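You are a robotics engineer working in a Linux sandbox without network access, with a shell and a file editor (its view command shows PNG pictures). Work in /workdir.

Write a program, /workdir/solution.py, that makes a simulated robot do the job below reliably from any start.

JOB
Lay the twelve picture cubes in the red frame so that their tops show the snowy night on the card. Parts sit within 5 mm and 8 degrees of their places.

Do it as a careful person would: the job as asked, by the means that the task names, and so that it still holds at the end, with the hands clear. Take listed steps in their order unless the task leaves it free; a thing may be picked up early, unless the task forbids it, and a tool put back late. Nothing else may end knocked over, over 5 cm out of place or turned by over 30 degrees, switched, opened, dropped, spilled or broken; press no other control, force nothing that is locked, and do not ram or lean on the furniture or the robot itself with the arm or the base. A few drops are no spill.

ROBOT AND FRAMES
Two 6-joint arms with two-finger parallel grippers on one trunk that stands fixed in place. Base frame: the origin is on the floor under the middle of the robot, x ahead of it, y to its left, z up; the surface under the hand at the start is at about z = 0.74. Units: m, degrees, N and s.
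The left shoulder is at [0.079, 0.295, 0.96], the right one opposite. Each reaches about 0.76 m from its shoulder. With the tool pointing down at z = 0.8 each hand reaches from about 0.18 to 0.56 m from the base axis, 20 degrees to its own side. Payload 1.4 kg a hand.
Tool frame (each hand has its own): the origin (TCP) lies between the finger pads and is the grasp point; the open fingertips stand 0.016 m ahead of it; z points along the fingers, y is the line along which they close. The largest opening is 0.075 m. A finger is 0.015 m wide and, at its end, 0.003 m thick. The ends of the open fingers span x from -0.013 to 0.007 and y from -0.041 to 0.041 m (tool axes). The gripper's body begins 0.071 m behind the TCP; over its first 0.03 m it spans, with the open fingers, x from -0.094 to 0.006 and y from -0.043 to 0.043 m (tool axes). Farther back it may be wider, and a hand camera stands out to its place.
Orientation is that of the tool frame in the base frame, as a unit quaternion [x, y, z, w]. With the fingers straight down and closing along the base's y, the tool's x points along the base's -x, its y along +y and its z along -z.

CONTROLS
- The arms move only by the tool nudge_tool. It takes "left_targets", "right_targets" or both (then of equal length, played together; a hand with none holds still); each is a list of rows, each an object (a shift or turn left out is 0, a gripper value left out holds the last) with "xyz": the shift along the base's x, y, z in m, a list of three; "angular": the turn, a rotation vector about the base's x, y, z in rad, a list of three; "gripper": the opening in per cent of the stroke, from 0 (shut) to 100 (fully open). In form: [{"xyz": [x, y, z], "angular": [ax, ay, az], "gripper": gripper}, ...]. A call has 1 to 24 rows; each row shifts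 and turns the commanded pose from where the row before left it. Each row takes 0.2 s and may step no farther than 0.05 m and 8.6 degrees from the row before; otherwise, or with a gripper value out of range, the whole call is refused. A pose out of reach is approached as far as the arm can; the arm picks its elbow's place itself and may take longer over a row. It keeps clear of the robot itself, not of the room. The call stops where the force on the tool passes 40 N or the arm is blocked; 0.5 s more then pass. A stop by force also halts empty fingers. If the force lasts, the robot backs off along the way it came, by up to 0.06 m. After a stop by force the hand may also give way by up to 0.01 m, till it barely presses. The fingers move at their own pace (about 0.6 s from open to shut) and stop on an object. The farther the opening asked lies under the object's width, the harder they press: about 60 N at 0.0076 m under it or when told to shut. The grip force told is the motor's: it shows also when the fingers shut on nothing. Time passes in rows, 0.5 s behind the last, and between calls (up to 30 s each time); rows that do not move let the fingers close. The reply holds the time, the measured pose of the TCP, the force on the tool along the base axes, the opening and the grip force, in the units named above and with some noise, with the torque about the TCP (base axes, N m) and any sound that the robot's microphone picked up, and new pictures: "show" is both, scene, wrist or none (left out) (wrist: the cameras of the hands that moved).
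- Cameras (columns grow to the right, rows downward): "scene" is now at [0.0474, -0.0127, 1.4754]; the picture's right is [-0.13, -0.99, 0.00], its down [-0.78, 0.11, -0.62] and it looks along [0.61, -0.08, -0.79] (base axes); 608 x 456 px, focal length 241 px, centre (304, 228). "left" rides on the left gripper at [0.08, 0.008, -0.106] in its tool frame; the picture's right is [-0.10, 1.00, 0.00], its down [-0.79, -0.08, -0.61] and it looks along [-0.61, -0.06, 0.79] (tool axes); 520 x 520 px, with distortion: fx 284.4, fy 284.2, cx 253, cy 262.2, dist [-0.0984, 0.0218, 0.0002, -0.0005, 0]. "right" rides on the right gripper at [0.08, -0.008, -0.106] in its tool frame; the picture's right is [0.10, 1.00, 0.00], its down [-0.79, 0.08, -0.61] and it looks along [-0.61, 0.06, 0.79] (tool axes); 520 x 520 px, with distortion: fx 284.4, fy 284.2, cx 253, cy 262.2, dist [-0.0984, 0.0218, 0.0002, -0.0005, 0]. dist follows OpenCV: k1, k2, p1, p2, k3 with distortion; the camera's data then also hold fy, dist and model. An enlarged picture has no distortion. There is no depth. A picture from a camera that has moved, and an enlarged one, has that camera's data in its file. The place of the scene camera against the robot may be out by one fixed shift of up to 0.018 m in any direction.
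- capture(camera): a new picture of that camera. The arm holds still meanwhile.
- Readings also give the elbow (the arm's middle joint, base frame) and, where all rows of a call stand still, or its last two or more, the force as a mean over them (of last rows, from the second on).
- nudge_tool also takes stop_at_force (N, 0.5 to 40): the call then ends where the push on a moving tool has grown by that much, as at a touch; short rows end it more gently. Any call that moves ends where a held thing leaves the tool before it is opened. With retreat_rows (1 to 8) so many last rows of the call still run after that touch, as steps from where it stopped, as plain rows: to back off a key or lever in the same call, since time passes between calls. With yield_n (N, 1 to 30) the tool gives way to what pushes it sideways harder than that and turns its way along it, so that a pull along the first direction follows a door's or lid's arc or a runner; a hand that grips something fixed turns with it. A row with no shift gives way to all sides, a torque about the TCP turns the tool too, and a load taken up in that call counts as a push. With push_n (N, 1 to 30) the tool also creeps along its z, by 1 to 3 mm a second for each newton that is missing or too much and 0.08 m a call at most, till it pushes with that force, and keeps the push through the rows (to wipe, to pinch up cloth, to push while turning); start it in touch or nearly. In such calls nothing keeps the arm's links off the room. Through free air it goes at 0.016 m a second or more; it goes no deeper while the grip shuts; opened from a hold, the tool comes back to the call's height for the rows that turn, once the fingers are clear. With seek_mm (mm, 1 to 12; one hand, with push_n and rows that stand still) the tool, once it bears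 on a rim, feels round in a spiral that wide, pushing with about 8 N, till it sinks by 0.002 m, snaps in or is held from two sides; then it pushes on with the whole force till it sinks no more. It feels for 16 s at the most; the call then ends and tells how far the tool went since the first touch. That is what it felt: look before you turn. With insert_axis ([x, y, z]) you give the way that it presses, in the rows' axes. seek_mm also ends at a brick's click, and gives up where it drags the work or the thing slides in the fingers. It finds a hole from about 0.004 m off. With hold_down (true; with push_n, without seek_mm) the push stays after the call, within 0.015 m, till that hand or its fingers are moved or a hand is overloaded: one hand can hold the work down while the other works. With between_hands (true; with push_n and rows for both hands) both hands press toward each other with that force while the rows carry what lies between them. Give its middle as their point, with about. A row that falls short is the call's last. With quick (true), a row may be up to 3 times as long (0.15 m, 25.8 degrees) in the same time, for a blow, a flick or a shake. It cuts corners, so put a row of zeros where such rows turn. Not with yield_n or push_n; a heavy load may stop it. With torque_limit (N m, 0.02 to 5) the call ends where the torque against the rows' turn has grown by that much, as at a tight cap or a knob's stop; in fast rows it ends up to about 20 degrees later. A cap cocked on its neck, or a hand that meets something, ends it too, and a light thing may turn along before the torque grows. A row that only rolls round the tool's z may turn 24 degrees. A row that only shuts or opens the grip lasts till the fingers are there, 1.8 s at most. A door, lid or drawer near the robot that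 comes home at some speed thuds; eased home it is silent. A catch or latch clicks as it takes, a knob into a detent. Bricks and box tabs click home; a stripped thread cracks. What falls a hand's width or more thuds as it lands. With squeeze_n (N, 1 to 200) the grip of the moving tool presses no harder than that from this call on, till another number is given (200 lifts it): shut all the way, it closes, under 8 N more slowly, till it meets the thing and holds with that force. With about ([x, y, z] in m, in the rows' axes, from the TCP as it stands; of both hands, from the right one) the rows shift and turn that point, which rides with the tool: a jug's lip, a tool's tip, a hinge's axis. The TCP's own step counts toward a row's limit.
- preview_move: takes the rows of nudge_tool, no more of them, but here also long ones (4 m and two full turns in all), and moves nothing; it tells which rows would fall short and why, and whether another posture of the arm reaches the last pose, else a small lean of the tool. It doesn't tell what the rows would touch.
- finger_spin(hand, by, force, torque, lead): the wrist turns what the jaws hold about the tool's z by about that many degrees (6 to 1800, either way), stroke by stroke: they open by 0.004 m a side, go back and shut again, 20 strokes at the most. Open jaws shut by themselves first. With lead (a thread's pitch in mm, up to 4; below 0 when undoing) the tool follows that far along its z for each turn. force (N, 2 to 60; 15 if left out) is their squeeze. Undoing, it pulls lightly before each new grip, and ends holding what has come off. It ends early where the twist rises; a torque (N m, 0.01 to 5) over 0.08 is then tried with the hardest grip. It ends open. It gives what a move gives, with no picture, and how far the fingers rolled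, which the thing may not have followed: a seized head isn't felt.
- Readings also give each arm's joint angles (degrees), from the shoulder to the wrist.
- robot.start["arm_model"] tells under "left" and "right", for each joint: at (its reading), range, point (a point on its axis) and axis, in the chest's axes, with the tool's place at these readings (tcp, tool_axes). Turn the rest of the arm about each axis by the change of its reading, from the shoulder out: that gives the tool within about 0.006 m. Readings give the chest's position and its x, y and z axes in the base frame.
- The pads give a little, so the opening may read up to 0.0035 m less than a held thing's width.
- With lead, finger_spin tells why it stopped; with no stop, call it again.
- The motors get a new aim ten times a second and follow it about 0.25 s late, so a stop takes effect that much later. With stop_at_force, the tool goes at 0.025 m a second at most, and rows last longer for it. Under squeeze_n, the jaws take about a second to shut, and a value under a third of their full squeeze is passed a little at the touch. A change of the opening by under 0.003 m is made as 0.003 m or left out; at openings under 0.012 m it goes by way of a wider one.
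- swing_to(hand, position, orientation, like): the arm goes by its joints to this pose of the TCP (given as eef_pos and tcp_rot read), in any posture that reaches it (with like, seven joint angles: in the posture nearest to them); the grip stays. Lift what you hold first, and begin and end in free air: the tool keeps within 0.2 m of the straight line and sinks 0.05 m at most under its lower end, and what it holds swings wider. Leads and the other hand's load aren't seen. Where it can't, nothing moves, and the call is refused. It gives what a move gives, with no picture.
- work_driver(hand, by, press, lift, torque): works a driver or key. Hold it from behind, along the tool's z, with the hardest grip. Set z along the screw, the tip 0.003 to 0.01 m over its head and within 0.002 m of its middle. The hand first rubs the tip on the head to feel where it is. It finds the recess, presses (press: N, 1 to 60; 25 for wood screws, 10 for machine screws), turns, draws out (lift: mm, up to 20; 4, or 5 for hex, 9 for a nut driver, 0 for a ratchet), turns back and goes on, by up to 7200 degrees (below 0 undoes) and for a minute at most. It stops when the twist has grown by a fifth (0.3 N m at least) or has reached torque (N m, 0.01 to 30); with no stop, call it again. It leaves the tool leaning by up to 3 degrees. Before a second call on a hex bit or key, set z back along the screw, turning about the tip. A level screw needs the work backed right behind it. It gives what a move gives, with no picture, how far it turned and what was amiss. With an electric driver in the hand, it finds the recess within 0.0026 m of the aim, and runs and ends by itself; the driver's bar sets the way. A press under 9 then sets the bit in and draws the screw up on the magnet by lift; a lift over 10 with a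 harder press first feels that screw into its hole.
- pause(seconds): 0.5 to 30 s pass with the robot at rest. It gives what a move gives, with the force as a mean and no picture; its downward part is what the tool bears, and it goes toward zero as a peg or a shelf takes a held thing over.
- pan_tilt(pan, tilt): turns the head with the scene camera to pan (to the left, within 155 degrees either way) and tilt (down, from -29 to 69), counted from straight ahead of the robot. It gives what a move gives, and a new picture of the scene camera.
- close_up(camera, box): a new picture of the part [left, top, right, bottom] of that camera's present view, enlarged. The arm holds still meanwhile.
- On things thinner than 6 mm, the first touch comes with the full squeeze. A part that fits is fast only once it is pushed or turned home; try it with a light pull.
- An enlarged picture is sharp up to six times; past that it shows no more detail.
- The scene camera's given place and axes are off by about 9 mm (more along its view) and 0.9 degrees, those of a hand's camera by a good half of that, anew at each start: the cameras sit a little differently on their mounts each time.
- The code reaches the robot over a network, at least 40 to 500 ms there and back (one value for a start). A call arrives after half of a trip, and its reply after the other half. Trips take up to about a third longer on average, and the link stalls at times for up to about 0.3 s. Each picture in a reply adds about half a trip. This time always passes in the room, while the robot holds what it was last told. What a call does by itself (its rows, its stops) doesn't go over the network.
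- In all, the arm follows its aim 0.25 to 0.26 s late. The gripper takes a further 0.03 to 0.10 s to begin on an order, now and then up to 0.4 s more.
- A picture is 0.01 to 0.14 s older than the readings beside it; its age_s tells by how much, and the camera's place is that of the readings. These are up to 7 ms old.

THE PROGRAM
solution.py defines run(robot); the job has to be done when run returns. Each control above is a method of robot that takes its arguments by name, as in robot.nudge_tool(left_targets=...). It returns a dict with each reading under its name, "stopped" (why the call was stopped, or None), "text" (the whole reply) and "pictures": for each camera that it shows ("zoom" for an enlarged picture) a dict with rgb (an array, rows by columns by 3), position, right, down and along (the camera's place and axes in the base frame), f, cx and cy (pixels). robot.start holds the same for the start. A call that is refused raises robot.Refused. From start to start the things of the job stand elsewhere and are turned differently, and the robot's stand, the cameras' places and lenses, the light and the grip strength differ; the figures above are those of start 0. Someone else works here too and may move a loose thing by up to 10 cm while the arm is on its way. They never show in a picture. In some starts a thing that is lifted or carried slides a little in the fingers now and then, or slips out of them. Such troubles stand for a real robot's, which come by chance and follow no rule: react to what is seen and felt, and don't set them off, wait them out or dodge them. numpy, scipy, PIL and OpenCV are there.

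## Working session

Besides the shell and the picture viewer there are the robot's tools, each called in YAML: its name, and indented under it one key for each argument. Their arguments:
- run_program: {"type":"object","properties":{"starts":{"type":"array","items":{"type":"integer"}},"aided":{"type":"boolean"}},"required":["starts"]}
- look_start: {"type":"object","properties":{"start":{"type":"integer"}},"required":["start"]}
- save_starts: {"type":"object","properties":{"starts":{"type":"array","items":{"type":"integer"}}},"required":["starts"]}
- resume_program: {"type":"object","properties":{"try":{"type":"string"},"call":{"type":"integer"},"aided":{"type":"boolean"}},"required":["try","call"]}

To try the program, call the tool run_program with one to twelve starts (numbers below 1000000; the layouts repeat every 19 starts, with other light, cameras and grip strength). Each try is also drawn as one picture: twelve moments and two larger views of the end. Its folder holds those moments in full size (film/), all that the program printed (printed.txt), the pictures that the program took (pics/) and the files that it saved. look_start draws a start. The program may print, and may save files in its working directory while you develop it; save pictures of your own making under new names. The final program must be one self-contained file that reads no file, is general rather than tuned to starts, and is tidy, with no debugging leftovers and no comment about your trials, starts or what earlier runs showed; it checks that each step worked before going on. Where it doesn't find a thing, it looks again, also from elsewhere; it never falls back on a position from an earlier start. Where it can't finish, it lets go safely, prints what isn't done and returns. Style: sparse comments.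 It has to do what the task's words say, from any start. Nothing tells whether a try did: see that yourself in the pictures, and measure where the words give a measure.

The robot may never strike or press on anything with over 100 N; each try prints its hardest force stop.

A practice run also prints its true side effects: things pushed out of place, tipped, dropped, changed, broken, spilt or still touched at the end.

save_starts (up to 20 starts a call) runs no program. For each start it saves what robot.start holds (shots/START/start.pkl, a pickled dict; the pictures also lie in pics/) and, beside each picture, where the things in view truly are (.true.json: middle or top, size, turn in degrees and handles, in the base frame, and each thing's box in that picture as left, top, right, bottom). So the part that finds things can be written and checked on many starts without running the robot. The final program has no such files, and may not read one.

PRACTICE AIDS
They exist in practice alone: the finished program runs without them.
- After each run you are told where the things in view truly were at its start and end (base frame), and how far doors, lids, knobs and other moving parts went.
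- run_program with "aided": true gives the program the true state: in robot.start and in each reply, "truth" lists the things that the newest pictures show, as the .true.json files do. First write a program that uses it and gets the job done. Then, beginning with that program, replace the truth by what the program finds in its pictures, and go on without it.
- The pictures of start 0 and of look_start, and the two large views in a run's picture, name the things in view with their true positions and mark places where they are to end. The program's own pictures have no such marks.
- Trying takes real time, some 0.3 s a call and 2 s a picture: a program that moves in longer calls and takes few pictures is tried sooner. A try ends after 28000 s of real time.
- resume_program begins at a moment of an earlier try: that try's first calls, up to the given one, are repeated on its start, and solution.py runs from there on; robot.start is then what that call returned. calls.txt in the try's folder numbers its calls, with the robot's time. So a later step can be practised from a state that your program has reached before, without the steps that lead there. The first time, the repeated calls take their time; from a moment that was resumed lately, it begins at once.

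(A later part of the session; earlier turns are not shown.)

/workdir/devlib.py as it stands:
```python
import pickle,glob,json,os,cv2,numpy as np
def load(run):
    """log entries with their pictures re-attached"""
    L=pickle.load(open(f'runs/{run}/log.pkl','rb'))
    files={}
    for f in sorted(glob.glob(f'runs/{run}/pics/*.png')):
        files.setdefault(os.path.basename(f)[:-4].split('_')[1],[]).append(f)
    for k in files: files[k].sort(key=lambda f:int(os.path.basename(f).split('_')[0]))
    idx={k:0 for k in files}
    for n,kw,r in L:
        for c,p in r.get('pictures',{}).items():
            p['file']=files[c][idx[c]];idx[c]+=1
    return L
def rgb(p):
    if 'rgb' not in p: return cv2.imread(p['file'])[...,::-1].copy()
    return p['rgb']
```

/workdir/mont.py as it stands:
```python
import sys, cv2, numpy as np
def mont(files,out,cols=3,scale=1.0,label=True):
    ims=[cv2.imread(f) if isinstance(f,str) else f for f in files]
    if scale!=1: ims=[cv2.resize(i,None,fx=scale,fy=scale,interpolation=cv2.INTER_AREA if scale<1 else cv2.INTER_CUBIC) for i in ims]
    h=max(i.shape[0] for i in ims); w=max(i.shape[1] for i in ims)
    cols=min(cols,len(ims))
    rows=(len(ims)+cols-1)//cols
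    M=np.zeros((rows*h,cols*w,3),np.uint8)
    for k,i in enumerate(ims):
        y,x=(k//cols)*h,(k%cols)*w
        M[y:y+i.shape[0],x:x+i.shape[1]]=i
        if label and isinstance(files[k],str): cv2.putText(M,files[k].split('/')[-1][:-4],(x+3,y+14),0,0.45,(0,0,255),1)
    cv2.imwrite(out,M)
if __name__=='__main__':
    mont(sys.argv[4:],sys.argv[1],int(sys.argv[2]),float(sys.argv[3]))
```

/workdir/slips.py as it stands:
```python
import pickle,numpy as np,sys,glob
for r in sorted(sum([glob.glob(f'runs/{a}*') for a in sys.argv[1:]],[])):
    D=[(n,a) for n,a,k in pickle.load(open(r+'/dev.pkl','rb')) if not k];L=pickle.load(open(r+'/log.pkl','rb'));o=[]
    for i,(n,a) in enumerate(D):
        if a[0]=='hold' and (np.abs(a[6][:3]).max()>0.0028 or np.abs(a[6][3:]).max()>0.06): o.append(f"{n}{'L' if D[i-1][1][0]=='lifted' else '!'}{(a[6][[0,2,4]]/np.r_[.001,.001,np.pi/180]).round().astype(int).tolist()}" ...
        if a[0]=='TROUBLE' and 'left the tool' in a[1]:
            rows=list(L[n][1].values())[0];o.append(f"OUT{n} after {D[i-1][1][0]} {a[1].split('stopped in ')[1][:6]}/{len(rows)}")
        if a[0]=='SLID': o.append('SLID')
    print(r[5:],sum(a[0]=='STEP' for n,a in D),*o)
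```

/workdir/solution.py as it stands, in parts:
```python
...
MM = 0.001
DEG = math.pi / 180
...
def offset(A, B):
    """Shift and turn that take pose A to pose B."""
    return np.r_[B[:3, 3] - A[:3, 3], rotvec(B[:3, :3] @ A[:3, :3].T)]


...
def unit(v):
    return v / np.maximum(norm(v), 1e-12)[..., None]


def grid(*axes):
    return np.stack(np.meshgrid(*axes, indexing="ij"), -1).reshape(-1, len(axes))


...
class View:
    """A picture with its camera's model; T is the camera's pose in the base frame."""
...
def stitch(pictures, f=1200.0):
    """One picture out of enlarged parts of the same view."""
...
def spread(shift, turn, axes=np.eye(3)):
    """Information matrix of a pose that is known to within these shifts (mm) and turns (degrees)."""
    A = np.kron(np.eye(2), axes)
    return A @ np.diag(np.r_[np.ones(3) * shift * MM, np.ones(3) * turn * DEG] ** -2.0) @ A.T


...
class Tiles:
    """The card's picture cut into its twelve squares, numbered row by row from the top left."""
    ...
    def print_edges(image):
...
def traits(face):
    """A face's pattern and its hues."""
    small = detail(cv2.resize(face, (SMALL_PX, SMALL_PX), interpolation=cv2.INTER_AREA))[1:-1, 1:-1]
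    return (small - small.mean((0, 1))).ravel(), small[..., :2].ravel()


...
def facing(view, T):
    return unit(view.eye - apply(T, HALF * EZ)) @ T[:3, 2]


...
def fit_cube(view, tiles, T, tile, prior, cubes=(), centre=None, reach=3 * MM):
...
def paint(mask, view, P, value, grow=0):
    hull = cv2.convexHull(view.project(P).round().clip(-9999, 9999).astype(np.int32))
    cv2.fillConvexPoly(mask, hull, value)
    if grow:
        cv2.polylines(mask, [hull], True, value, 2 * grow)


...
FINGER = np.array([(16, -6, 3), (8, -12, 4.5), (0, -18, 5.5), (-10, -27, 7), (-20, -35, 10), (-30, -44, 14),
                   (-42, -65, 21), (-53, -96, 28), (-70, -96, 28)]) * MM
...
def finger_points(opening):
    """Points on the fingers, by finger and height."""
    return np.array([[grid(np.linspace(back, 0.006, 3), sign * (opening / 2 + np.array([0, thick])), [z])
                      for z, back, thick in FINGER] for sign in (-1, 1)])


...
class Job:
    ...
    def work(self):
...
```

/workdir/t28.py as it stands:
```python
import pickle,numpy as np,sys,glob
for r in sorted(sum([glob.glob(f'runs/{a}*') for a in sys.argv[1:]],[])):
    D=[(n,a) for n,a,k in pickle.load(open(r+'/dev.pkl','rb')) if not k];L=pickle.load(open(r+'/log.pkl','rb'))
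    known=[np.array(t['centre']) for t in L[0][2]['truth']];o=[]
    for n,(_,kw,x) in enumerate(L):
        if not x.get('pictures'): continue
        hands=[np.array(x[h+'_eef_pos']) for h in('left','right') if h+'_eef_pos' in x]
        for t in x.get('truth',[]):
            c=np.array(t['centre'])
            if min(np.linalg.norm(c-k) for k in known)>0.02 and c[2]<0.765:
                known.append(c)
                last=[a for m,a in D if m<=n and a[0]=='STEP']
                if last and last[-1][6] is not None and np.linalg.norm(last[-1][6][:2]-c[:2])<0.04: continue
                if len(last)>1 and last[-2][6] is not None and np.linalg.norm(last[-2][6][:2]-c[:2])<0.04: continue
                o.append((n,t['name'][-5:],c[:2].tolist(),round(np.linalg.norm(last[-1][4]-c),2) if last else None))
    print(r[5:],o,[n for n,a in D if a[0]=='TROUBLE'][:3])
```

```bash
cd /workdir && tail -40 runs/011_start102/dev.txt; echo; tail -32 runs/011_start16/dev.txt; python3 t28.py 011; python3 slips.py 011; cat show.py
```

```text
145 hold 5 0.82 0.0 0.0387 [-0.0158 -0.0005  0.027 ] [-3.3 -0.5 11.8 -0.4  9.8  0.5]
145 frame 0.71 [ 1.2 -0.1  0.7  0.1  0.3 -0.5]
145   at [ 6.  16.4] 64.3 [10.1 -1.1  0.6]
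145   go [5.  4.8] 54.0
146 hold 5 0.82 0.0 0.0387 [-0.0156 -0.0005  0.0266] [ 0.2 -0.  -0.4 -0.  -0.1  0.1]
146 frame 0.59 [ 0.5 -1.   0.1 -0.   0.1 -0.1]
146   at [5.7 6.6] 55.6 [-0.5795 -0.2845  0.1751]
146   go [5.  4.8] 29.0
147 hold 5 1.0 0.0 0.0387 [-0.0274 -0.0005  0.0101] [-11.8  -0.  -16.5   0.1 -12.7  -0.1]
147 frame 0.51 [-0.   0.2 -0.8  0.1 -0.1  0. ]
147   at [ 4.6 -0. ] 59.6 [-14.8   0.2  -0.4]
147   go [ 4.6 -0. ] 57.0
148 hold 5 0.73 0.0 0.0387 [-0.0347 -0.0005  0.014 ] [-7.3 -0.   3.9 -0.2  3.3  0.2]
148 frame 0.49 [-0.3 -0.2  0.3 -0.  -0.1  0.1]
148   at [ 4.9 14.8] 62.0 [ 1.8 -0.3  0.1]
148   go [7.5 7.3] 54.0
149 hold 5 0.68 0.0 0.0387 [-0.0299 -0.0005  0.0015] [  4.9   0.  -12.5   0.1 -11.7  -0.1]
149 frame 0.64 [-0.6 -0.4 -0.3 -0.   0.1 -0.2]
149   at [ 6.2 -0.5] 66.8 [-13.    1.    0.7]
149   go [7.5 7.3] 54.0
150 hold 5 0.57 0.0 0.0387 [-0.03   -0.0005  0.0014] [-0.1 -0.  -0.1  0.   0.1 -0.1]
150 frame 0.73 [ 1.  -0.5 -0.5 -0.2 -0.3  0.1]
150   at [ 5.7 12.1] 64.1 [-1.9  0.3 -0.4]
150   go [7.5 7.3] 54.0
151 hold 5 0.76 0.0 0.0387 [-0.043  -0.0003 -0.0043] [-13.    0.2  -5.7  -0.1  28.8   0. ]
151 frame 0.73 [ 0.1 -0.3 -0.1 -0.1  0.   0.1]
151   at [ 6.5 17.4] 77.2 [27.2  0.4 -0.5]
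151   go [7.5 7.3] 54.0
152 hold 5 0.88 0.0 0.0387 [-0.0407 -0.0002 -0.0028] [ 2.3  0.1  1.5  0.1  2.4 -0.1]
152 frame 0.3 [-0.  -0.  -0.   0.   0.1 -0. ]
152 TROUBLE the frame is not where it was
153 TROUBLE no free spot for the cube in the hand
154 TROUBLE no free spot for the cube in the hand
155 TROUBLE no free spot for the cube in the hand
156 TROUBLE no free spot for the cube in the hand
157 TROUBLE no free spot for the cube in the hand
158 TROUBLE no free spot for the cube in the hand
159 TROUBLE no free spot for the cube in the hand
160 TROUBLE no free spot for the cube in the hand
161 TROUBLE no free spot for the cube in the hand

139 study None 0.0 [1000.     0.     0.     0.     0.    57.3]
140 sight None 0.94 0.0 0.39 [ 0.  -0.1 -1.2  0.1  0.  -0.4]
140 miss [ -0.3  -1.  -40.6   0.2   0.2  -0.4]
141 sight None 0.95 0.0 0.49 [ 0.2 -0.4  0.5  0.4  0.1 -0.2]
141 miss [-0.4 -0.3  0.1  0.4  0.3 -0.4]
143 lifted
143 hold None 0.99 0.0 0.0391 [-0.0032 -0.0004  0.0111] [-0.1 -0.4  0.1 -0.3  0.6  0.3]
145 hold None 0.94 0.0 0.0391 [-0.0033 -0.0005  0.0112] [-0.1 -0.1  0.2 -0.   0.   0.1]
149 sight None 1.0 0.0 0.32 [-4.2 -0.9 -2.6  0.1  0.1 -0.1]
149 study None 0.0 [1000.     0.     0.    57.3    0.    57.3]
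149 STEP None left 2.81 [0.3 0.2 0.8] 25 [0.3 0.3 0.8]
151 sight None 0.97 0.0 -0.17 [-0.5  0.  -0.8 -0.1 -0.4  0.1]
151 study None 0.0 [1000.     0.     0.    57.3    0.    57.3]
152 sight None 0.95 0.0 -0.18 [-0.1 -0.1 -0.4 -0.4 -0.3 -0.8]
152 miss [  0.5  -0.1 -38.2  -0.5  -0.4  -0.8]
153 sight None 0.88 0.0 -0.24 [-0.   0.2  1.3  0.9  1.4  0.2]
153 miss [ 0.7 -0.3  1.7  1.1  1.4  0.1]
154 sight None 0.9 0.0 -0.24 [-0.1 -0.1  0.4  0.7  0.7 -0.1]
154 miss [-0.3 -0.   0.5  0.7  0.7  0. ]
156 lifted
156 hold None 0.96 0.0 0.0391 [-0.0038 -0.0004  0.0118] [-1.3 -0.4  0.9  0.1 -1.8 -0.1]
157 SHORT []
157 TROUBLE the left arm was stopped: stopped in row 18 (left hand): the held thing left the tool; the commanded pose is now the measured one
173 frame 0.86 [-1.7 -0.2  0.1  0.  -0.   0.1]
173   in 0 0.98 1.0 [ 1.4 -0.8  0.  -0.1 -0.1  0.9]
173   in 4 0.98 1.0 [ 1.2  1.  -0.  -0.  -0.1  0.8]
173   in 8 0.96 0.89 [ 1.8  1.5  0.   0.1  0.  -0. ]
173 cubes [(2, [0.359, 0.3]), (3, [0.512, 0.082]), (10, [0.394, -0.079]), (5, [0.492, -0.165]), (11, [0.558, -0.414]), (6, [0.525, -0.325]), (7, [0.368, -0.237]), (None, [0.383, -0.316])]
173 survey seated [0, 4, 8] 11
173 LOOK 0.7342281022981549 [1000.     0.     0.     0.    57.3    0. ]
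174 sight None 0.99 0.0 0.55 [-10.   -6.   -4.4  -0.7   0.3   1.1]
174 study 1 0.91 [1000.     0.     0.     0.    57.3    0. ]
011_start102 [] [152, 153, 154]
011_start103 [(195, ' cube', [0.512, -0.158], np.float64(0.06))] [108, 195]
011_start107 [] [304]
011_start14 [(122, ' cube', [0.324, -0.173], np.float64(0.06))] [122]
011_start15 [(80, ' cube', [0.328, -0.337], np.float64(0.06))] [80]
011_start16 [(81, ' cube', [0.236, 0.376], np.float64(0.03)), (159, ' cube', [0.152, 0.212], np.float64(0.12))] [81, 157]
011_start18 [] []
011_start99 [] []
011_start102 8 143L[-14, -13, 33] 145![-3, 12, 10] 147![-12, -17, -13] 148![-7, 4, 3] 149![5, -12, -12] 151![-13, -6, 29]
011_start103 21 OUT108 after SHORT row 5 /5 294![0, 4, -1] 351![1, 3, -1]
011_start107 20 240L[15, 13, 13] OUT304 after SHORT row 5 /5
011_start14 21
011_start15 17
011_start16 8 OUT81 after SHORT row 5 /5 OUT157 after SHORT row 18/24
011_start18 19 201L[-2, 0, -5]
011_start99 19 167![2, -3, -2]
"""show.py run cols scale call... : pictures of these calls"""
import sys,pickle,cv2,numpy as np,os
from devlib import *
from mont import mont
run=sys.argv[1];L=load(run)
try: D=pickle.load(open(f'runs/{run}/dev.pkl','rb'))
except Exception: D=[]
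ims=[]
for c in sys.argv[4:]:
    raw=c.endswith('r');c=int(c.rstrip('r'))
    while not L[c][2].get('pictures'): c-=1
    for p in L[c][2]['pictures'].values():
        im=cv2.imread(p['file']);s=float(sys.argv[3]);im=cv2.resize(im,None,fx=s,fy=s,interpolation=cv2.INTER_CUBIC if s>1 else cv2.INTER_AREA)
        for n,a,k in D:
            if n==c and a[0]=='draw' and not raw:
                for u,g in zip(k['uv'],k['good']):
                    if np.abs(u).max()<3000: cv2.circle(im,tuple((((u+.5)*s-.5)*16).astype(int)),8,(0,255,0) if g else (255,0,255),-1,cv2.LINE_AA,4)
        cv2.putText(im,str(c),(3,16),0,0.6,(0,0,255),1);ims.append(im)
mont(ims,'v/a.png',int(sys.argv[2]))
```

View /workdir/runs/011_start102/film.png

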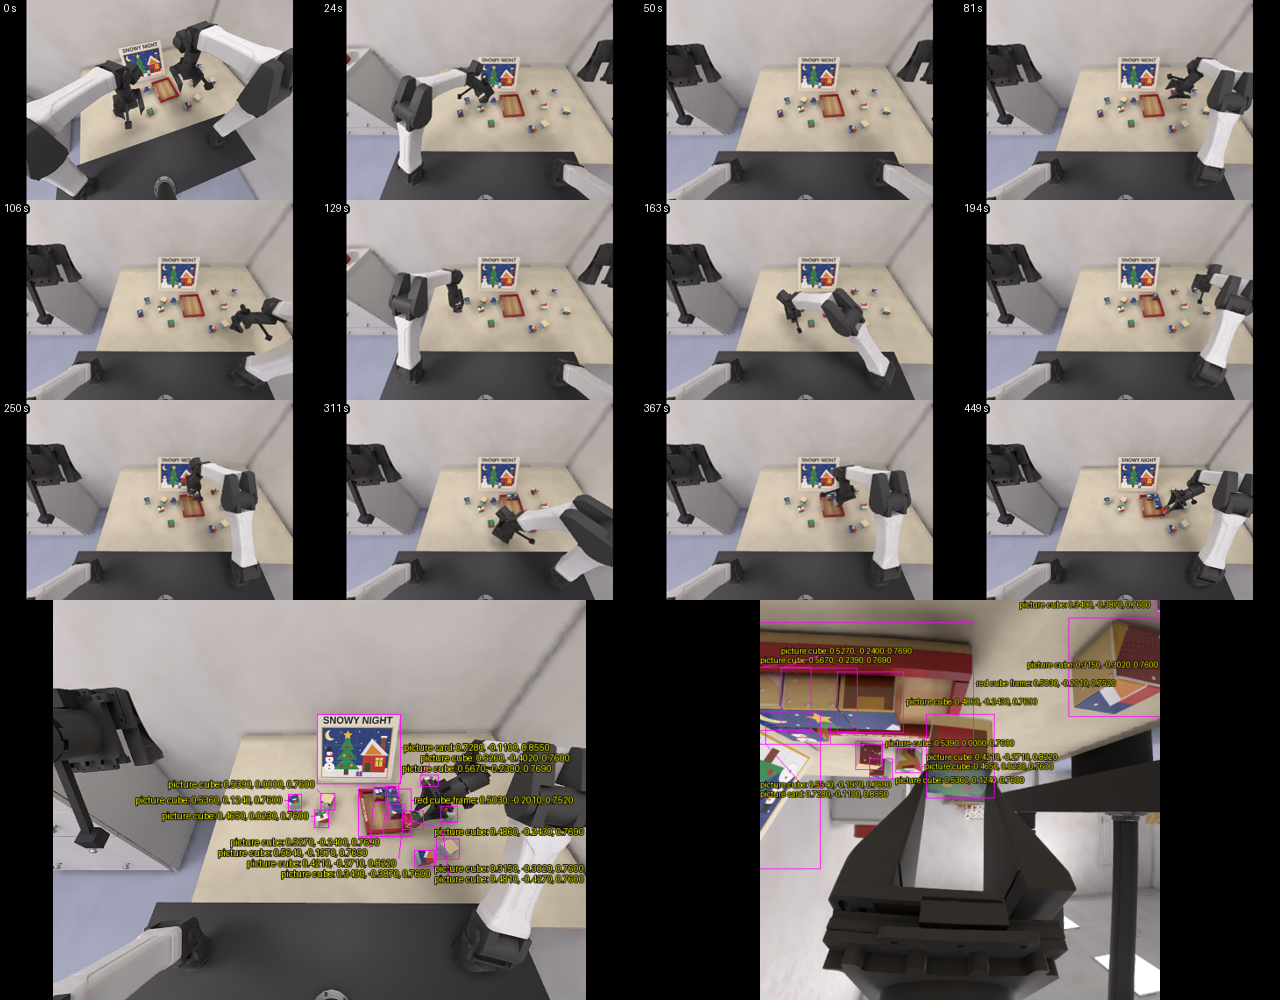

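```bash
cd /workdir && grep -n "" runs/011_start102/dev.txt | sed -n '/STEP 5/,$p' | tail -62 | head -24; python3 show.py 011_start102 3 0.9 139 141 143 145 147 149
```

```text
175:137 STEP 5 right 1.16 [ 0.4 -0.   0.8] 20 None
176:139 sight 5 0.98 0.97 0.8 [ 1.1  0.7  0.1 -0.4  0.1  0.2]
177:140 sight 5 0.94 0.92 0.66 [-0.1  0.6 -0.2 -0.1  0.1 -0.1]
178:140 miss [  0.1   2.3 -21.2   0.1  -0.2  -0.1]
179:141 sight 5 0.94 0.87 0.57 [ 0.9  0.1 -0.2  0.2 -0.  -0.4]
180:141 miss [ 1.1  1.1  0.2  0.2 -0.1 -0.3]
181:143 lifted
182:143 hold 5 0.85 0.0 0.0387 [-0.0125 -0.      0.0152] [-14.1  -0.  -12.6   0.1  32.6  -0. ]
183:145 hold 5 0.82 0.0 0.0387 [-0.0158 -0.0005  0.027 ] [-3.3 -0.5 11.8 -0.4  9.8  0.5]
184:145 frame 0.71 [ 1.2 -0.1  0.7  0.1  0.3 -0.5]
185:145   at [ 6.  16.4] 64.3 [10.1 -1.1  0.6]
186:145   go [5.  4.8] 54.0
187:146 hold 5 0.82 0.0 0.0387 [-0.0156 -0.0005  0.0266] [ 0.2 -0.  -0.4 -0.  -0.1  0.1]
188:146 frame 0.59 [ 0.5 -1.   0.1 -0.   0.1 -0.1]
189:146   at [5.7 6.6] 55.6 [-0.5795 -0.2845  0.1751]
190:146   go [5.  4.8] 29.0
191:147 hold 5 1.0 0.0 0.0387 [-0.0274 -0.0005  0.0101] [-11.8  -0.  -16.5   0.1 -12.7  -0.1]
192:147 frame 0.51 [-0.   0.2 -0.8  0.1 -0.1  0. ]
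193:147   at [ 4.6 -0. ] 59.6 [-14.8   0.2  -0.4]
194:147   go [ 4.6 -0. ] 57.0
195:148 hold 5 0.73 0.0 0.0387 [-0.0347 -0.0005  0.014 ] [-7.3 -0.   3.9 -0.2  3.3  0.2]
196:148 frame 0.49 [-0.3 -0.2  0.3 -0.  -0.1  0.1]
197:148   at [ 4.9 14.8] 62.0 [ 1.8 -0.3  0.1]
198:148   go [7.5 7.3] 54.0
```

View /workdir/v/a.png

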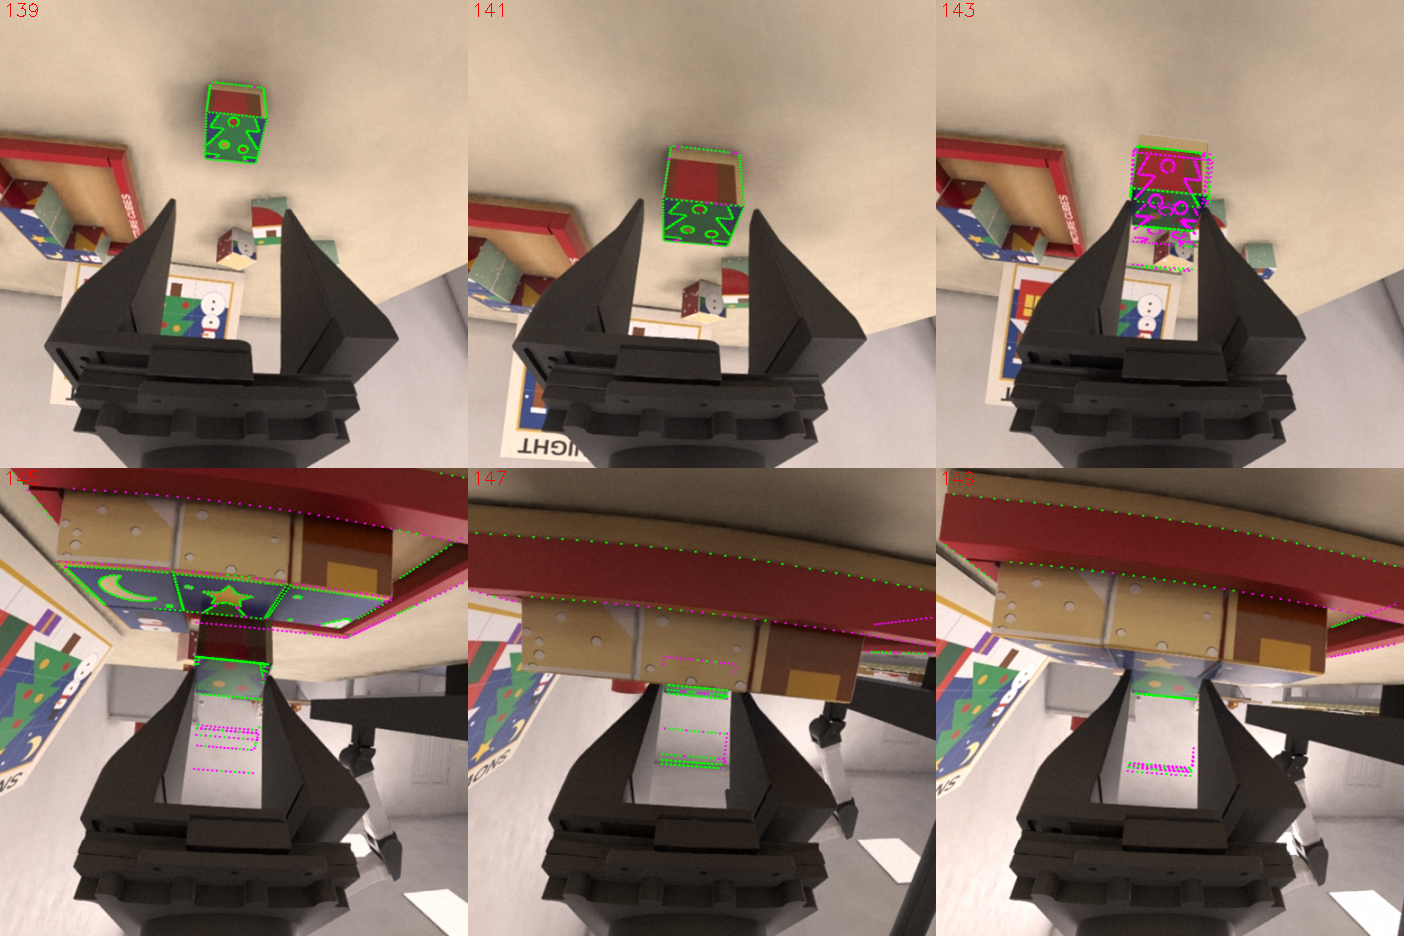

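```bash
cd /workdir && cat devlib.py; sed -n 1,200p t18.py | head -80; ls t*.py; cat slips.py
```

```text
import pickle,glob,json,os,cv2,numpy as np
def load(run):
    """log entries with their pictures re-attached"""
    L=pickle.load(open(f'runs/{run}/log.pkl','rb'))
    files={}
    for f in sorted(glob.glob(f'runs/{run}/pics/*.png')):
        files.setdefault(os.path.basename(f)[:-4].split('_')[1],[]).append(f)
    for k in files: files[k].sort(key=lambda f:int(os.path.basename(f).split('_')[0]))
    idx={k:0 for k in files}
    for n,kw,r in L:
        for c,p in r.get('pictures',{}).items():
            p['file']=files[c][idx[c]];idx[c]+=1
    return L
def rgb(p):
    if 'rgb' not in p: return cv2.imread(p['file'])[...,::-1].copy()
    return p['rgb']
import time,sys
from solution import *
import solution
from devlib import load,rgb
np.set_printoptions(precision=3,suppress=True,linewidth=200)
solution.log=lambda *a,**k:None
class Fake:
    def __init__(s,L):
        s.start=L[0][2]
        for p in s.start['pictures'].values(): p['rgb']=rgb(p)
def scene(L):
    k=[i for i,(n,kw,r) in enumerate(L) if n=='pan_tilt'][0];Z=[]
    for n,kw,r in L[k+1:]:
        if n!='close_up': break
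        p=r['pictures']['zoom'];p['rgb']=rgb(p);Z.append(p)
    return View(stitch(Z))
for s in (2,5,28,10,13,17) if __name__=="__main__" else ():
    L=load(f'005_start{s}');job=Job(Fake(L));job.photograph=lambda:scene(L)
    job.first_look();print('start',s,len(job.table.cubes),job.corner,[len(job.viewpoints(a,6)) for a in job.arms]);out=[];t0=time.time()
    for _ in range(40):
        st=job.next_step()
        if st is None: break
        c=st.cube;out.append(f"{c.tile}{st.arm.name[0]}{'' if st.to is None else '>'}:{st.cost:.1f}/{math.degrees(math.asin(-(c.T@st.grasp)[2,0])):.0f}"+('' if st.to is None else f"/{math.degrees(math.asin(-st.to[2,0])):.0f}"))
        if st.to is None: c.T=job.table.frame@cell(c.tile);c.seated=True
        else: c.T=levelled(st.to@inv(st.grasp),TABLE+HALF)
    print(' '.join(out),'|',sum(c.seated for c in job.table.cubes),round(time.time()-t0))
t1.py
t10.py
t11.py
t12.py
t13.py
t14.py
t15.py
t16.py
t17.py
t18.py
t19.py
t2.py
t20.py
t21.py
t22.py
t23.py
t24.py
t25.py
t26.py
t27.py
t28.py
t29.py
t3.py
t4.py
t5.py
t6.py
t7.py
t8.py
t9.py
import pickle,numpy as np,sys,glob
for r in sorted(sum([glob.glob(f'runs/{a}*') for a in sys.argv[1:]],[])):
    D=[(n,a) for n,a,k in pickle.load(open(r+'/dev.pkl','rb')) if not k];L=pickle.load(open(r+'/log.pkl','rb'));o=[]
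    for i,(n,a) in enumerate(D):
        if a[0]=='hold' and (np.abs(a[6][:3]).max()>0.0028 or np.abs(a[6][3:]).max()>0.06): o.append(f"{n}{'L' if D[i-1][1][0]=='lifted' else '!'}{(a[6][[0,2,4]]/np.r_[.001,.001,np.pi/180]).round().astype(int).tolist()}")
        if a[0]=='TROUBLE' and 'left the tool' in a[1]:
            rows=list(L[n][1].values())[0];o.append(f"OUT{n} after {D[i-1][1][0]} {a[1].split('stopped in ')[1][:6]}/{len(rows)}")
        if a[0]=='SLID': o.append('SLID')
    print(r[5:],sum(a[0]=='STEP' for n,a in D),*o)
```

```bash
cd /workdir && cp solution.py sol011.py && cat > replay.py <<'E'
"""replays a run's replies into a module"""
import pickle,numpy as np
from devlib import load,rgb
class End(BaseException): pass
class Replay:
    class Refused(Exception): pass
    def __init__(s,run,stop=None):
        s.L=load(run);s.k=0;s.stop=stop;s.start=s.fill(s.L[0][2])
    def fill(s,r):
        return {**r,'pictures':{c:dict(p,rgb=rgb(p)) for c,p in r.get('pictures',{}).items()}}
    def __getattr__(s,n):
        def g(**kw):
            s.k+=1
            if s.k>=len(s.L) or s.k==s.stop: raise End()
            assert s.L[s.k][0]==n,(s.k,n,s.L[s.k][0])
            return s.fill(s.L[s.k][2])
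        return g
E
cat > t30.py <<'E'
import sys,pickle,copy
import sol011 as S
from replay import *
S.log=lambda *a,**k:None
for run in sys.argv[1:]:
    R=Replay(run);job=S.Job(R);out=[];old=S.Job.check_hold
    def ch(self,arm):
        before=arm.held.copy();ok=old(self,arm)
        out.append(dict(k=R.k,pic={k:v for k,v in arm.picture.items() if k!='rgb'},mount=arm.mount,balance=arm.balance,opening=arm.opening,held=before,after=arm.held.copy(),tile=arm.cube.tile,T=arm.T,side=arm.side,cubes=[c.T for c in self.table.cubes if c is not arm.cube]))
        return ok
    job.check_hold=ch.__get__(job)
    try: job.work()
    except End: pass
    except AssertionError as e: print('diverged',e)
    pickle.dump((job.tiles.images,out),open(f'v/hold_{run}.pkl','wb'));print(run,len(out),R.k,len(R.L))
E
(python3 t30.py 011_start102 011_start99 011_start103 011_start16 & python3 t30.py 011_start107 011_start14 011_start15 011_start18; wait)
```

```text
seated 4 of 12
011_start102 40 161 162
seated 12 of 12
011_start99 112 350 351
seated 12 of 12
011_start103 114 390 391
seated 3 of 11
011_start16 26 174 175
seated 12 of 12
011_start107 118 387 388
seated 12 of 12
011_start14 109 379 380
seated 12 of 12
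011_start15 92 305 306
seated 12 of 12
011_start18 110 339 340
```

```bash
cd /workdir && cat > t31.py <<'E'
import sys,pickle,glob
from solution import *
import solution as S
from devlib import rgb
from mont import mont
np.set_printoptions(precision=1,suppress=True,linewidth=200)
DR=[]
S.log=lambda *a,**k:DR.append(k) if a[0]=='draw' else None
def tiles_of(images):
    t=Tiles.__new__(Tiles);t.images=images;t.edges=[t.print_edges(i) for i in images]
    turned=[traits(np.rot90(image,k).copy()) for image in images for k in range(4)]
    t.traits=[np.reshape(rows,(12,4,-1)) for rows in zip(*turned)];return t
def hview(h):
    view=View(dict(h['pic'],rgb=rgb(h['pic'])),h['mount'],h['balance'])
    parts=[f[k:k+2].reshape(-1,3) for f in finger_points(h['opening']) for k in range(len(FINGER)-1)]
    for part in parts+[grid((-0.094,0.006),(-0.045,0.045),(-0.062,-0.1))]: paint(view.free,view,part,0,3)
    return view
def draw(view,k,txt='',box=(130,100,390,360),s=2):
    im=view.rgb.clip(0,255).astype(np.uint8)[box[1]:box[3],box[0]:box[2],::-1];im=cv2.resize(im,None,fx=s,fy=s,interpolation=cv2.INTER_CUBIC)
    for u,g in zip(k['uv']-box[:2],k['good']): cv2.circle(im,tuple((((u+.5)*s-.5)*16).astype(int)),14,(0,255,0) if g else (255,0,255),-1,cv2.LINE_AA,4)
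    cv2.putText(im,txt,(3,16),0,0.5,(0,0,255),1);return im
U=np.r_[[MM]*3,[DEG]*3]
if __name__=='__main__':
    ims=[]
    for f in sorted(glob.glob('v/hold_011*')):
        images,H=pickle.load(open(f,'rb'));tiles=tiles_of(images);sup=[]
        for h in H:
            if '102' in f and h['k']>143: break
            view=hview(h);s=fit_cube(view,tiles,h['held'],h['tile'],spread((5,1.5,5),(1.5,8,1.5)));sup.append(s.support)
            if s.support<0.7:
                print(f[7:-4],h['k'],h['tile'],round(s.support,2),round(s.match,2),round(facing(view,s.T),2),offset(h['held'],s.T)/U,offset(h['held'],h['after'])/U)
                ims.append(draw(view,DR[-1],f"{f[11:-4]} {h['k']}",s=1.4))
        print(f,np.percentile(sup,[0,5,25,50])*100)
    mont(ims[:16],'v/a.png',4)
E
python3 t31.py
```

```text
011_start102 143 5 0.33 0.01 0.55 [ 0.6  0.4 -0.5 -0.1  1.3  0.2] [-14.1  -0.  -12.6   0.1  32.6  -0. ]
v/hold_011_start102.pkl [32.5 79.8 89.  92. ]
v/hold_011_start103.pkl [71.5 84.6 92.7 96.3]
011_start107 240 6 0.46 0.0 -0.1 [-0.8  0.1  1.3  0.  -1.1  0. ] [14.7  0.1 13.5  0.2 12.8  0.1]
v/hold_011_start107.pkl [45.9 81.4 94.8 96.8]
v/hold_011_start14.pkl [72.1 77.7 88.  93.6]
v/hold_011_start15.pkl [75.4 77.9 88.3 92.4]
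011_start16 124 0 0.67 0.87 0.73 [ 0.1  0.1 -0.1 -0.5 -0.3 -0.1] [ 0.1  0.1 -0.1 -0.5 -0.3 -0.1]
v/hold_011_start16.pkl [67.4 70.8 86.6 92.6]
v/hold_011_start18.pkl [80.  85.  92.4 95.5]
v/hold_011_start99.pkl [71.2 86.1 92.1 96.2]
```

View /workdir/v/a.png

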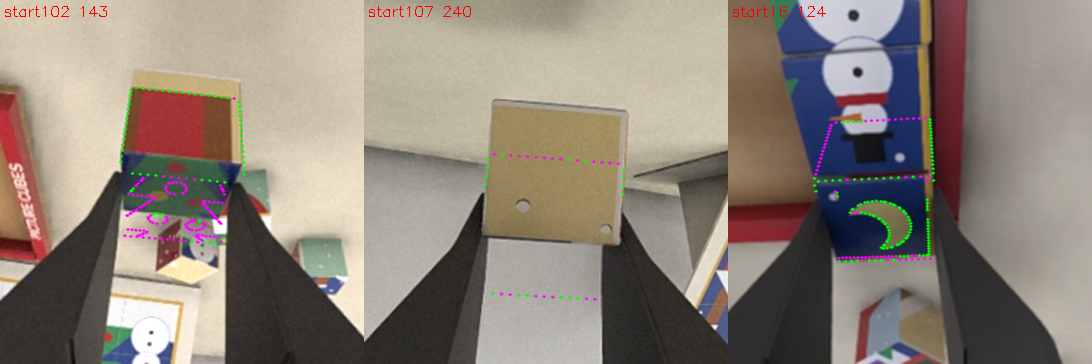

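```bash
cd /workdir && cat > t32.py <<'E'
import sys,cv2,numpy as np
from solution import *
from devlib import *
def survey_view(L,k):
    while L[k][0]!='close_up': k-=1
    Z=[]
    while L[k][0]=='close_up':
        p=L[k][2]['pictures']['zoom'];p['rgb']=rgb(p);Z.append(p);k-=1
    return View(stitch(Z[::-1]))
if __name__=='__main__':
    L=load(sys.argv[1]);v=survey_view(L,int(sys.argv[2]));print(v.size)
    s=float(sys.argv[3]);cv2.imwrite('v/a.png',cv2.resize(v.rgb[...,::-1],None,fx=s,fy=s,interpolation=cv2.INTER_AREA))
E
python3 t32.py 011_start16 173 0.7; sed -n 1,200p runs/011_start16/calls.txt | sed -n 155,160p | cut -c1-200
```

```text
[2323 1151]
155 380.4 s nudge_tool
156 382.0 s nudge_tool
157 385.9 s nudge_tool
158 387.4 s nudge_tool
159 388.5 s nudge_tool
160 393.9 s nudge_tool[ WARN:0@0.417] global loadsave.cpp:1063 imwrite_ Unsupported depth image for selected encoder is fallbacked to CV_8U.
```

View /workdir/v/a.png

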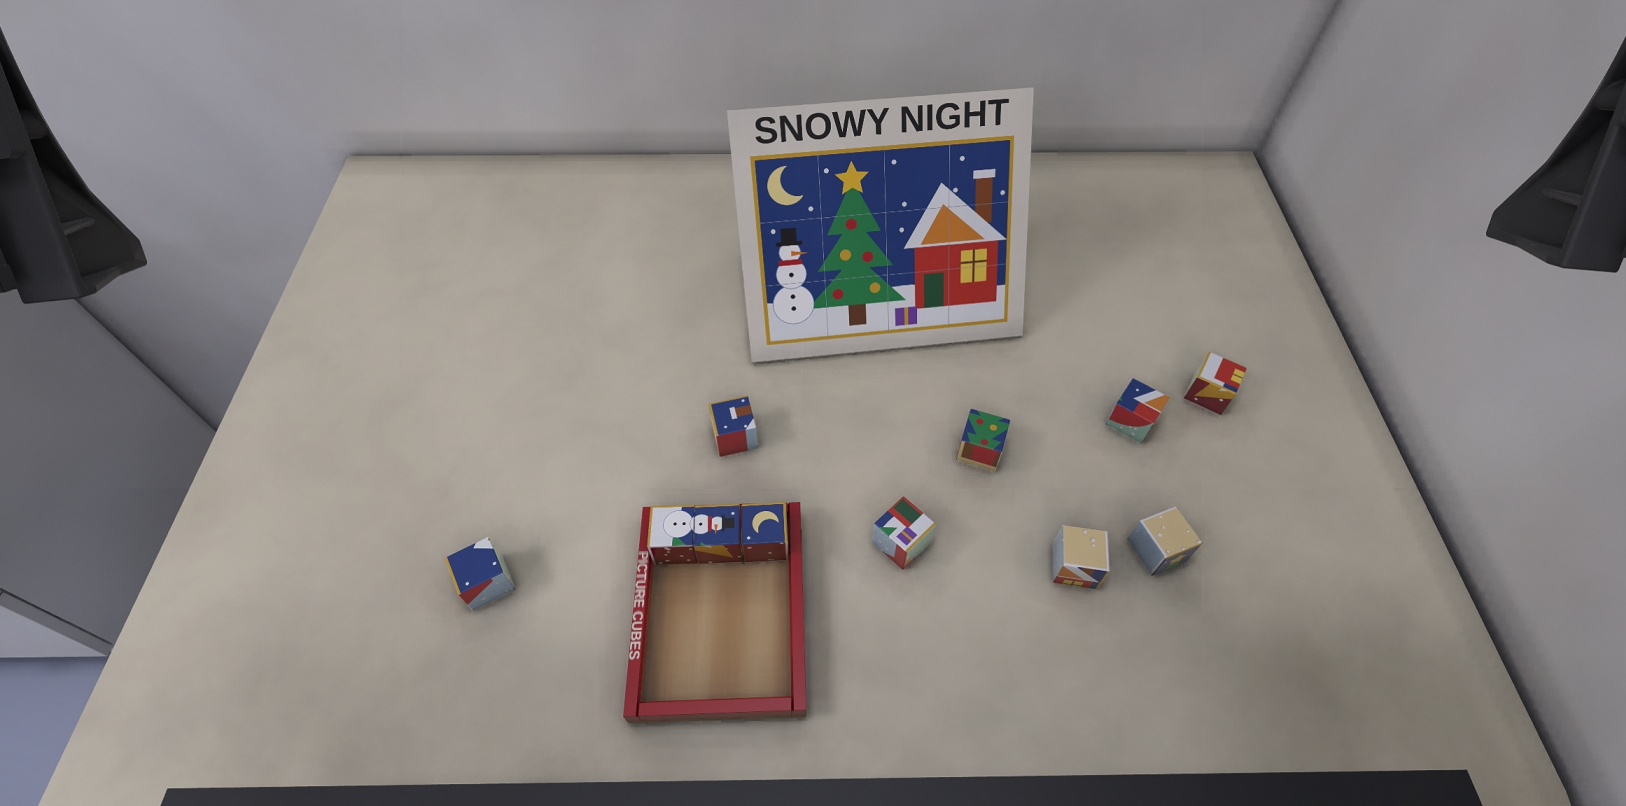

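View /workdir/runs/011_start16/film.png

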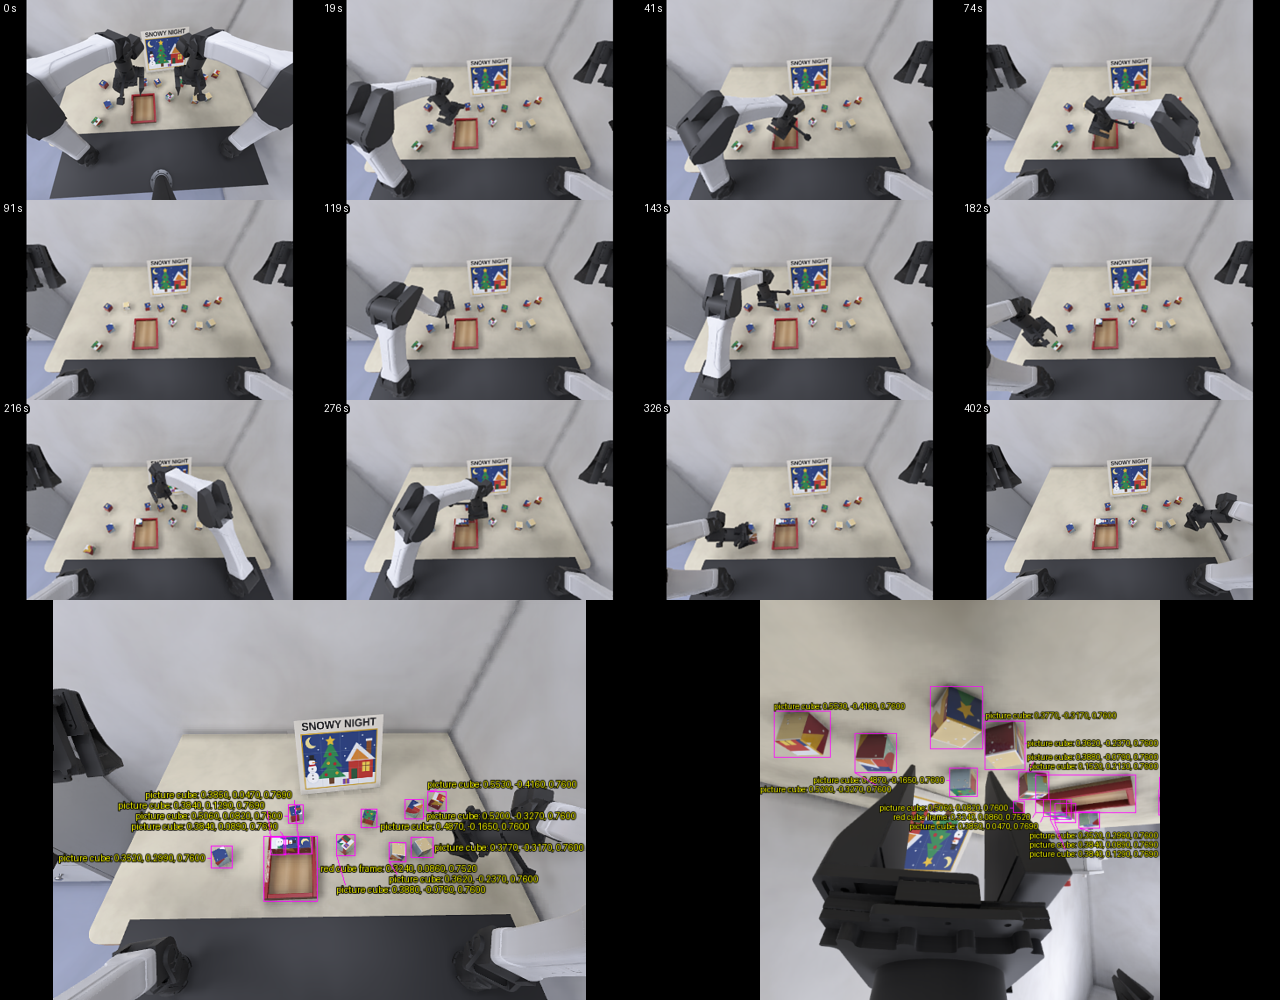

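```bash
cd /workdir && cat > t33.py <<'E'
import sys,pickle
from solution import *
from devlib import *
np.set_printoptions(precision=3,suppress=True,linewidth=200)
L=load('011_start16')
for k in range(155,161):
    r=L[k][2];print(k,np.array(r['left_eef_pos']),np.array(r['left_joint angles']),[ (np.array(t.get('middle')).round(3).tolist()) for t in r.get('truth',[]) if t.get('middle') and t['middle'][0]<0.31 and 'cube' in t.get('name','cube')])
p=np.array(L[156][2]['left_eef_pos'])
for row in L[157][1]['left_targets']:
    p=p+row['xyz'];print(p,end=' ')
# pictures whose camera looks toward the trunk
import glob,os
best=[]
for run in sorted(glob.glob('runs/011*')):
    L=load(run[5:])
    for k,(n,kw,r) in enumerate(L):
        for c,p in r.get('pictures',{}).items():
            if c in('left','right'):
                d=unit(np.array([0.1,0,0.8])-p['position']);best.append((d@p['along'],run[5:],k,p['file']))
best.sort(reverse=True);seen=set();ims=[]
for b in best:
    if (b[1],b[2]//20) not in seen and len(ims)<6: seen.add((b[1],b[2]//20));print(b);ims.append(cv2.imread(b[3]))
from mont import mont
mont(ims,'v/a.png',3)
E
python3 t33.py
```

```text
155 [0.261 0.239 0.775] [ 21.   41.3   0.  111.7  54.7  92.7  -8.7] []
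156 [0.263 0.238 0.846] [ 20.8  30.7   0.  108.9  67.5  92.7  -8.8] []
157 [0.263 0.248 0.841] [-14.7  -3.9   0.  150.1  34.9  38.9 -88.7] []
158 [0.263 0.247 0.841] [-14.6  -3.9   0.  150.   35.   38.9 -88.7] []
159 [0.264 0.247 0.868] [-14.4  -9.2   0.  146.7  43.1  38.9 -88.6] []
160 [0.314 0.334 1.193] [ -8.6 -24.7   0.   84.9  67.2  88.4  -0.2] []
[0.257 0.244 0.84 ] [0.254 0.247 0.838] [0.252 0.249 0.836] [0.249 0.251 0.834] [0.248 0.252 0.833] [0.247 0.252 0.831] [0.246 0.253 0.829] [0.246 0.252 0.828] [0.247 0.252 0.827] [0.248 0.252 0.827] [0.249 0.251 0.827] [0.251 0.25  0.828] [0.253 0.249 0.829] [0.255 0.249 0.831] [0.257 0.248 0.833] [0.259 0.248 0.835] [0.26  0.248 0.837] [0.26  0.247 0.833] [0.261 0.249 0.838] [0.26  0.247 0.834] [0.261 0.248 0.837] [0.26  0.248 0.835] [0.26  0.248 0.837] [0.26  0.248 0.835] (np.float64(0.9636853085736015), '011_start15', 168, 'runs/011_start15/pics/204_right.png')
(np.float64(0.9502663508709187), '011_start107', 78, 'runs/011_start107/pics/103_right.png')
(np.float64(0.9484055404484341), '011_start16', 17, 'runs/011_start16/pics/020_left.png')
(np.float64(0.9312675935337988), '011_start15', 183, 'runs/011_start15/pics/221_right.png')
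(np.float64(0.9276514115435278), '011_start102', 79, 'runs/011_start102/pics/104_right.png')
(np.float64(0.9268361374960442), '011_start102', 83, 'runs/011_start102/pics/108_right.png')
```

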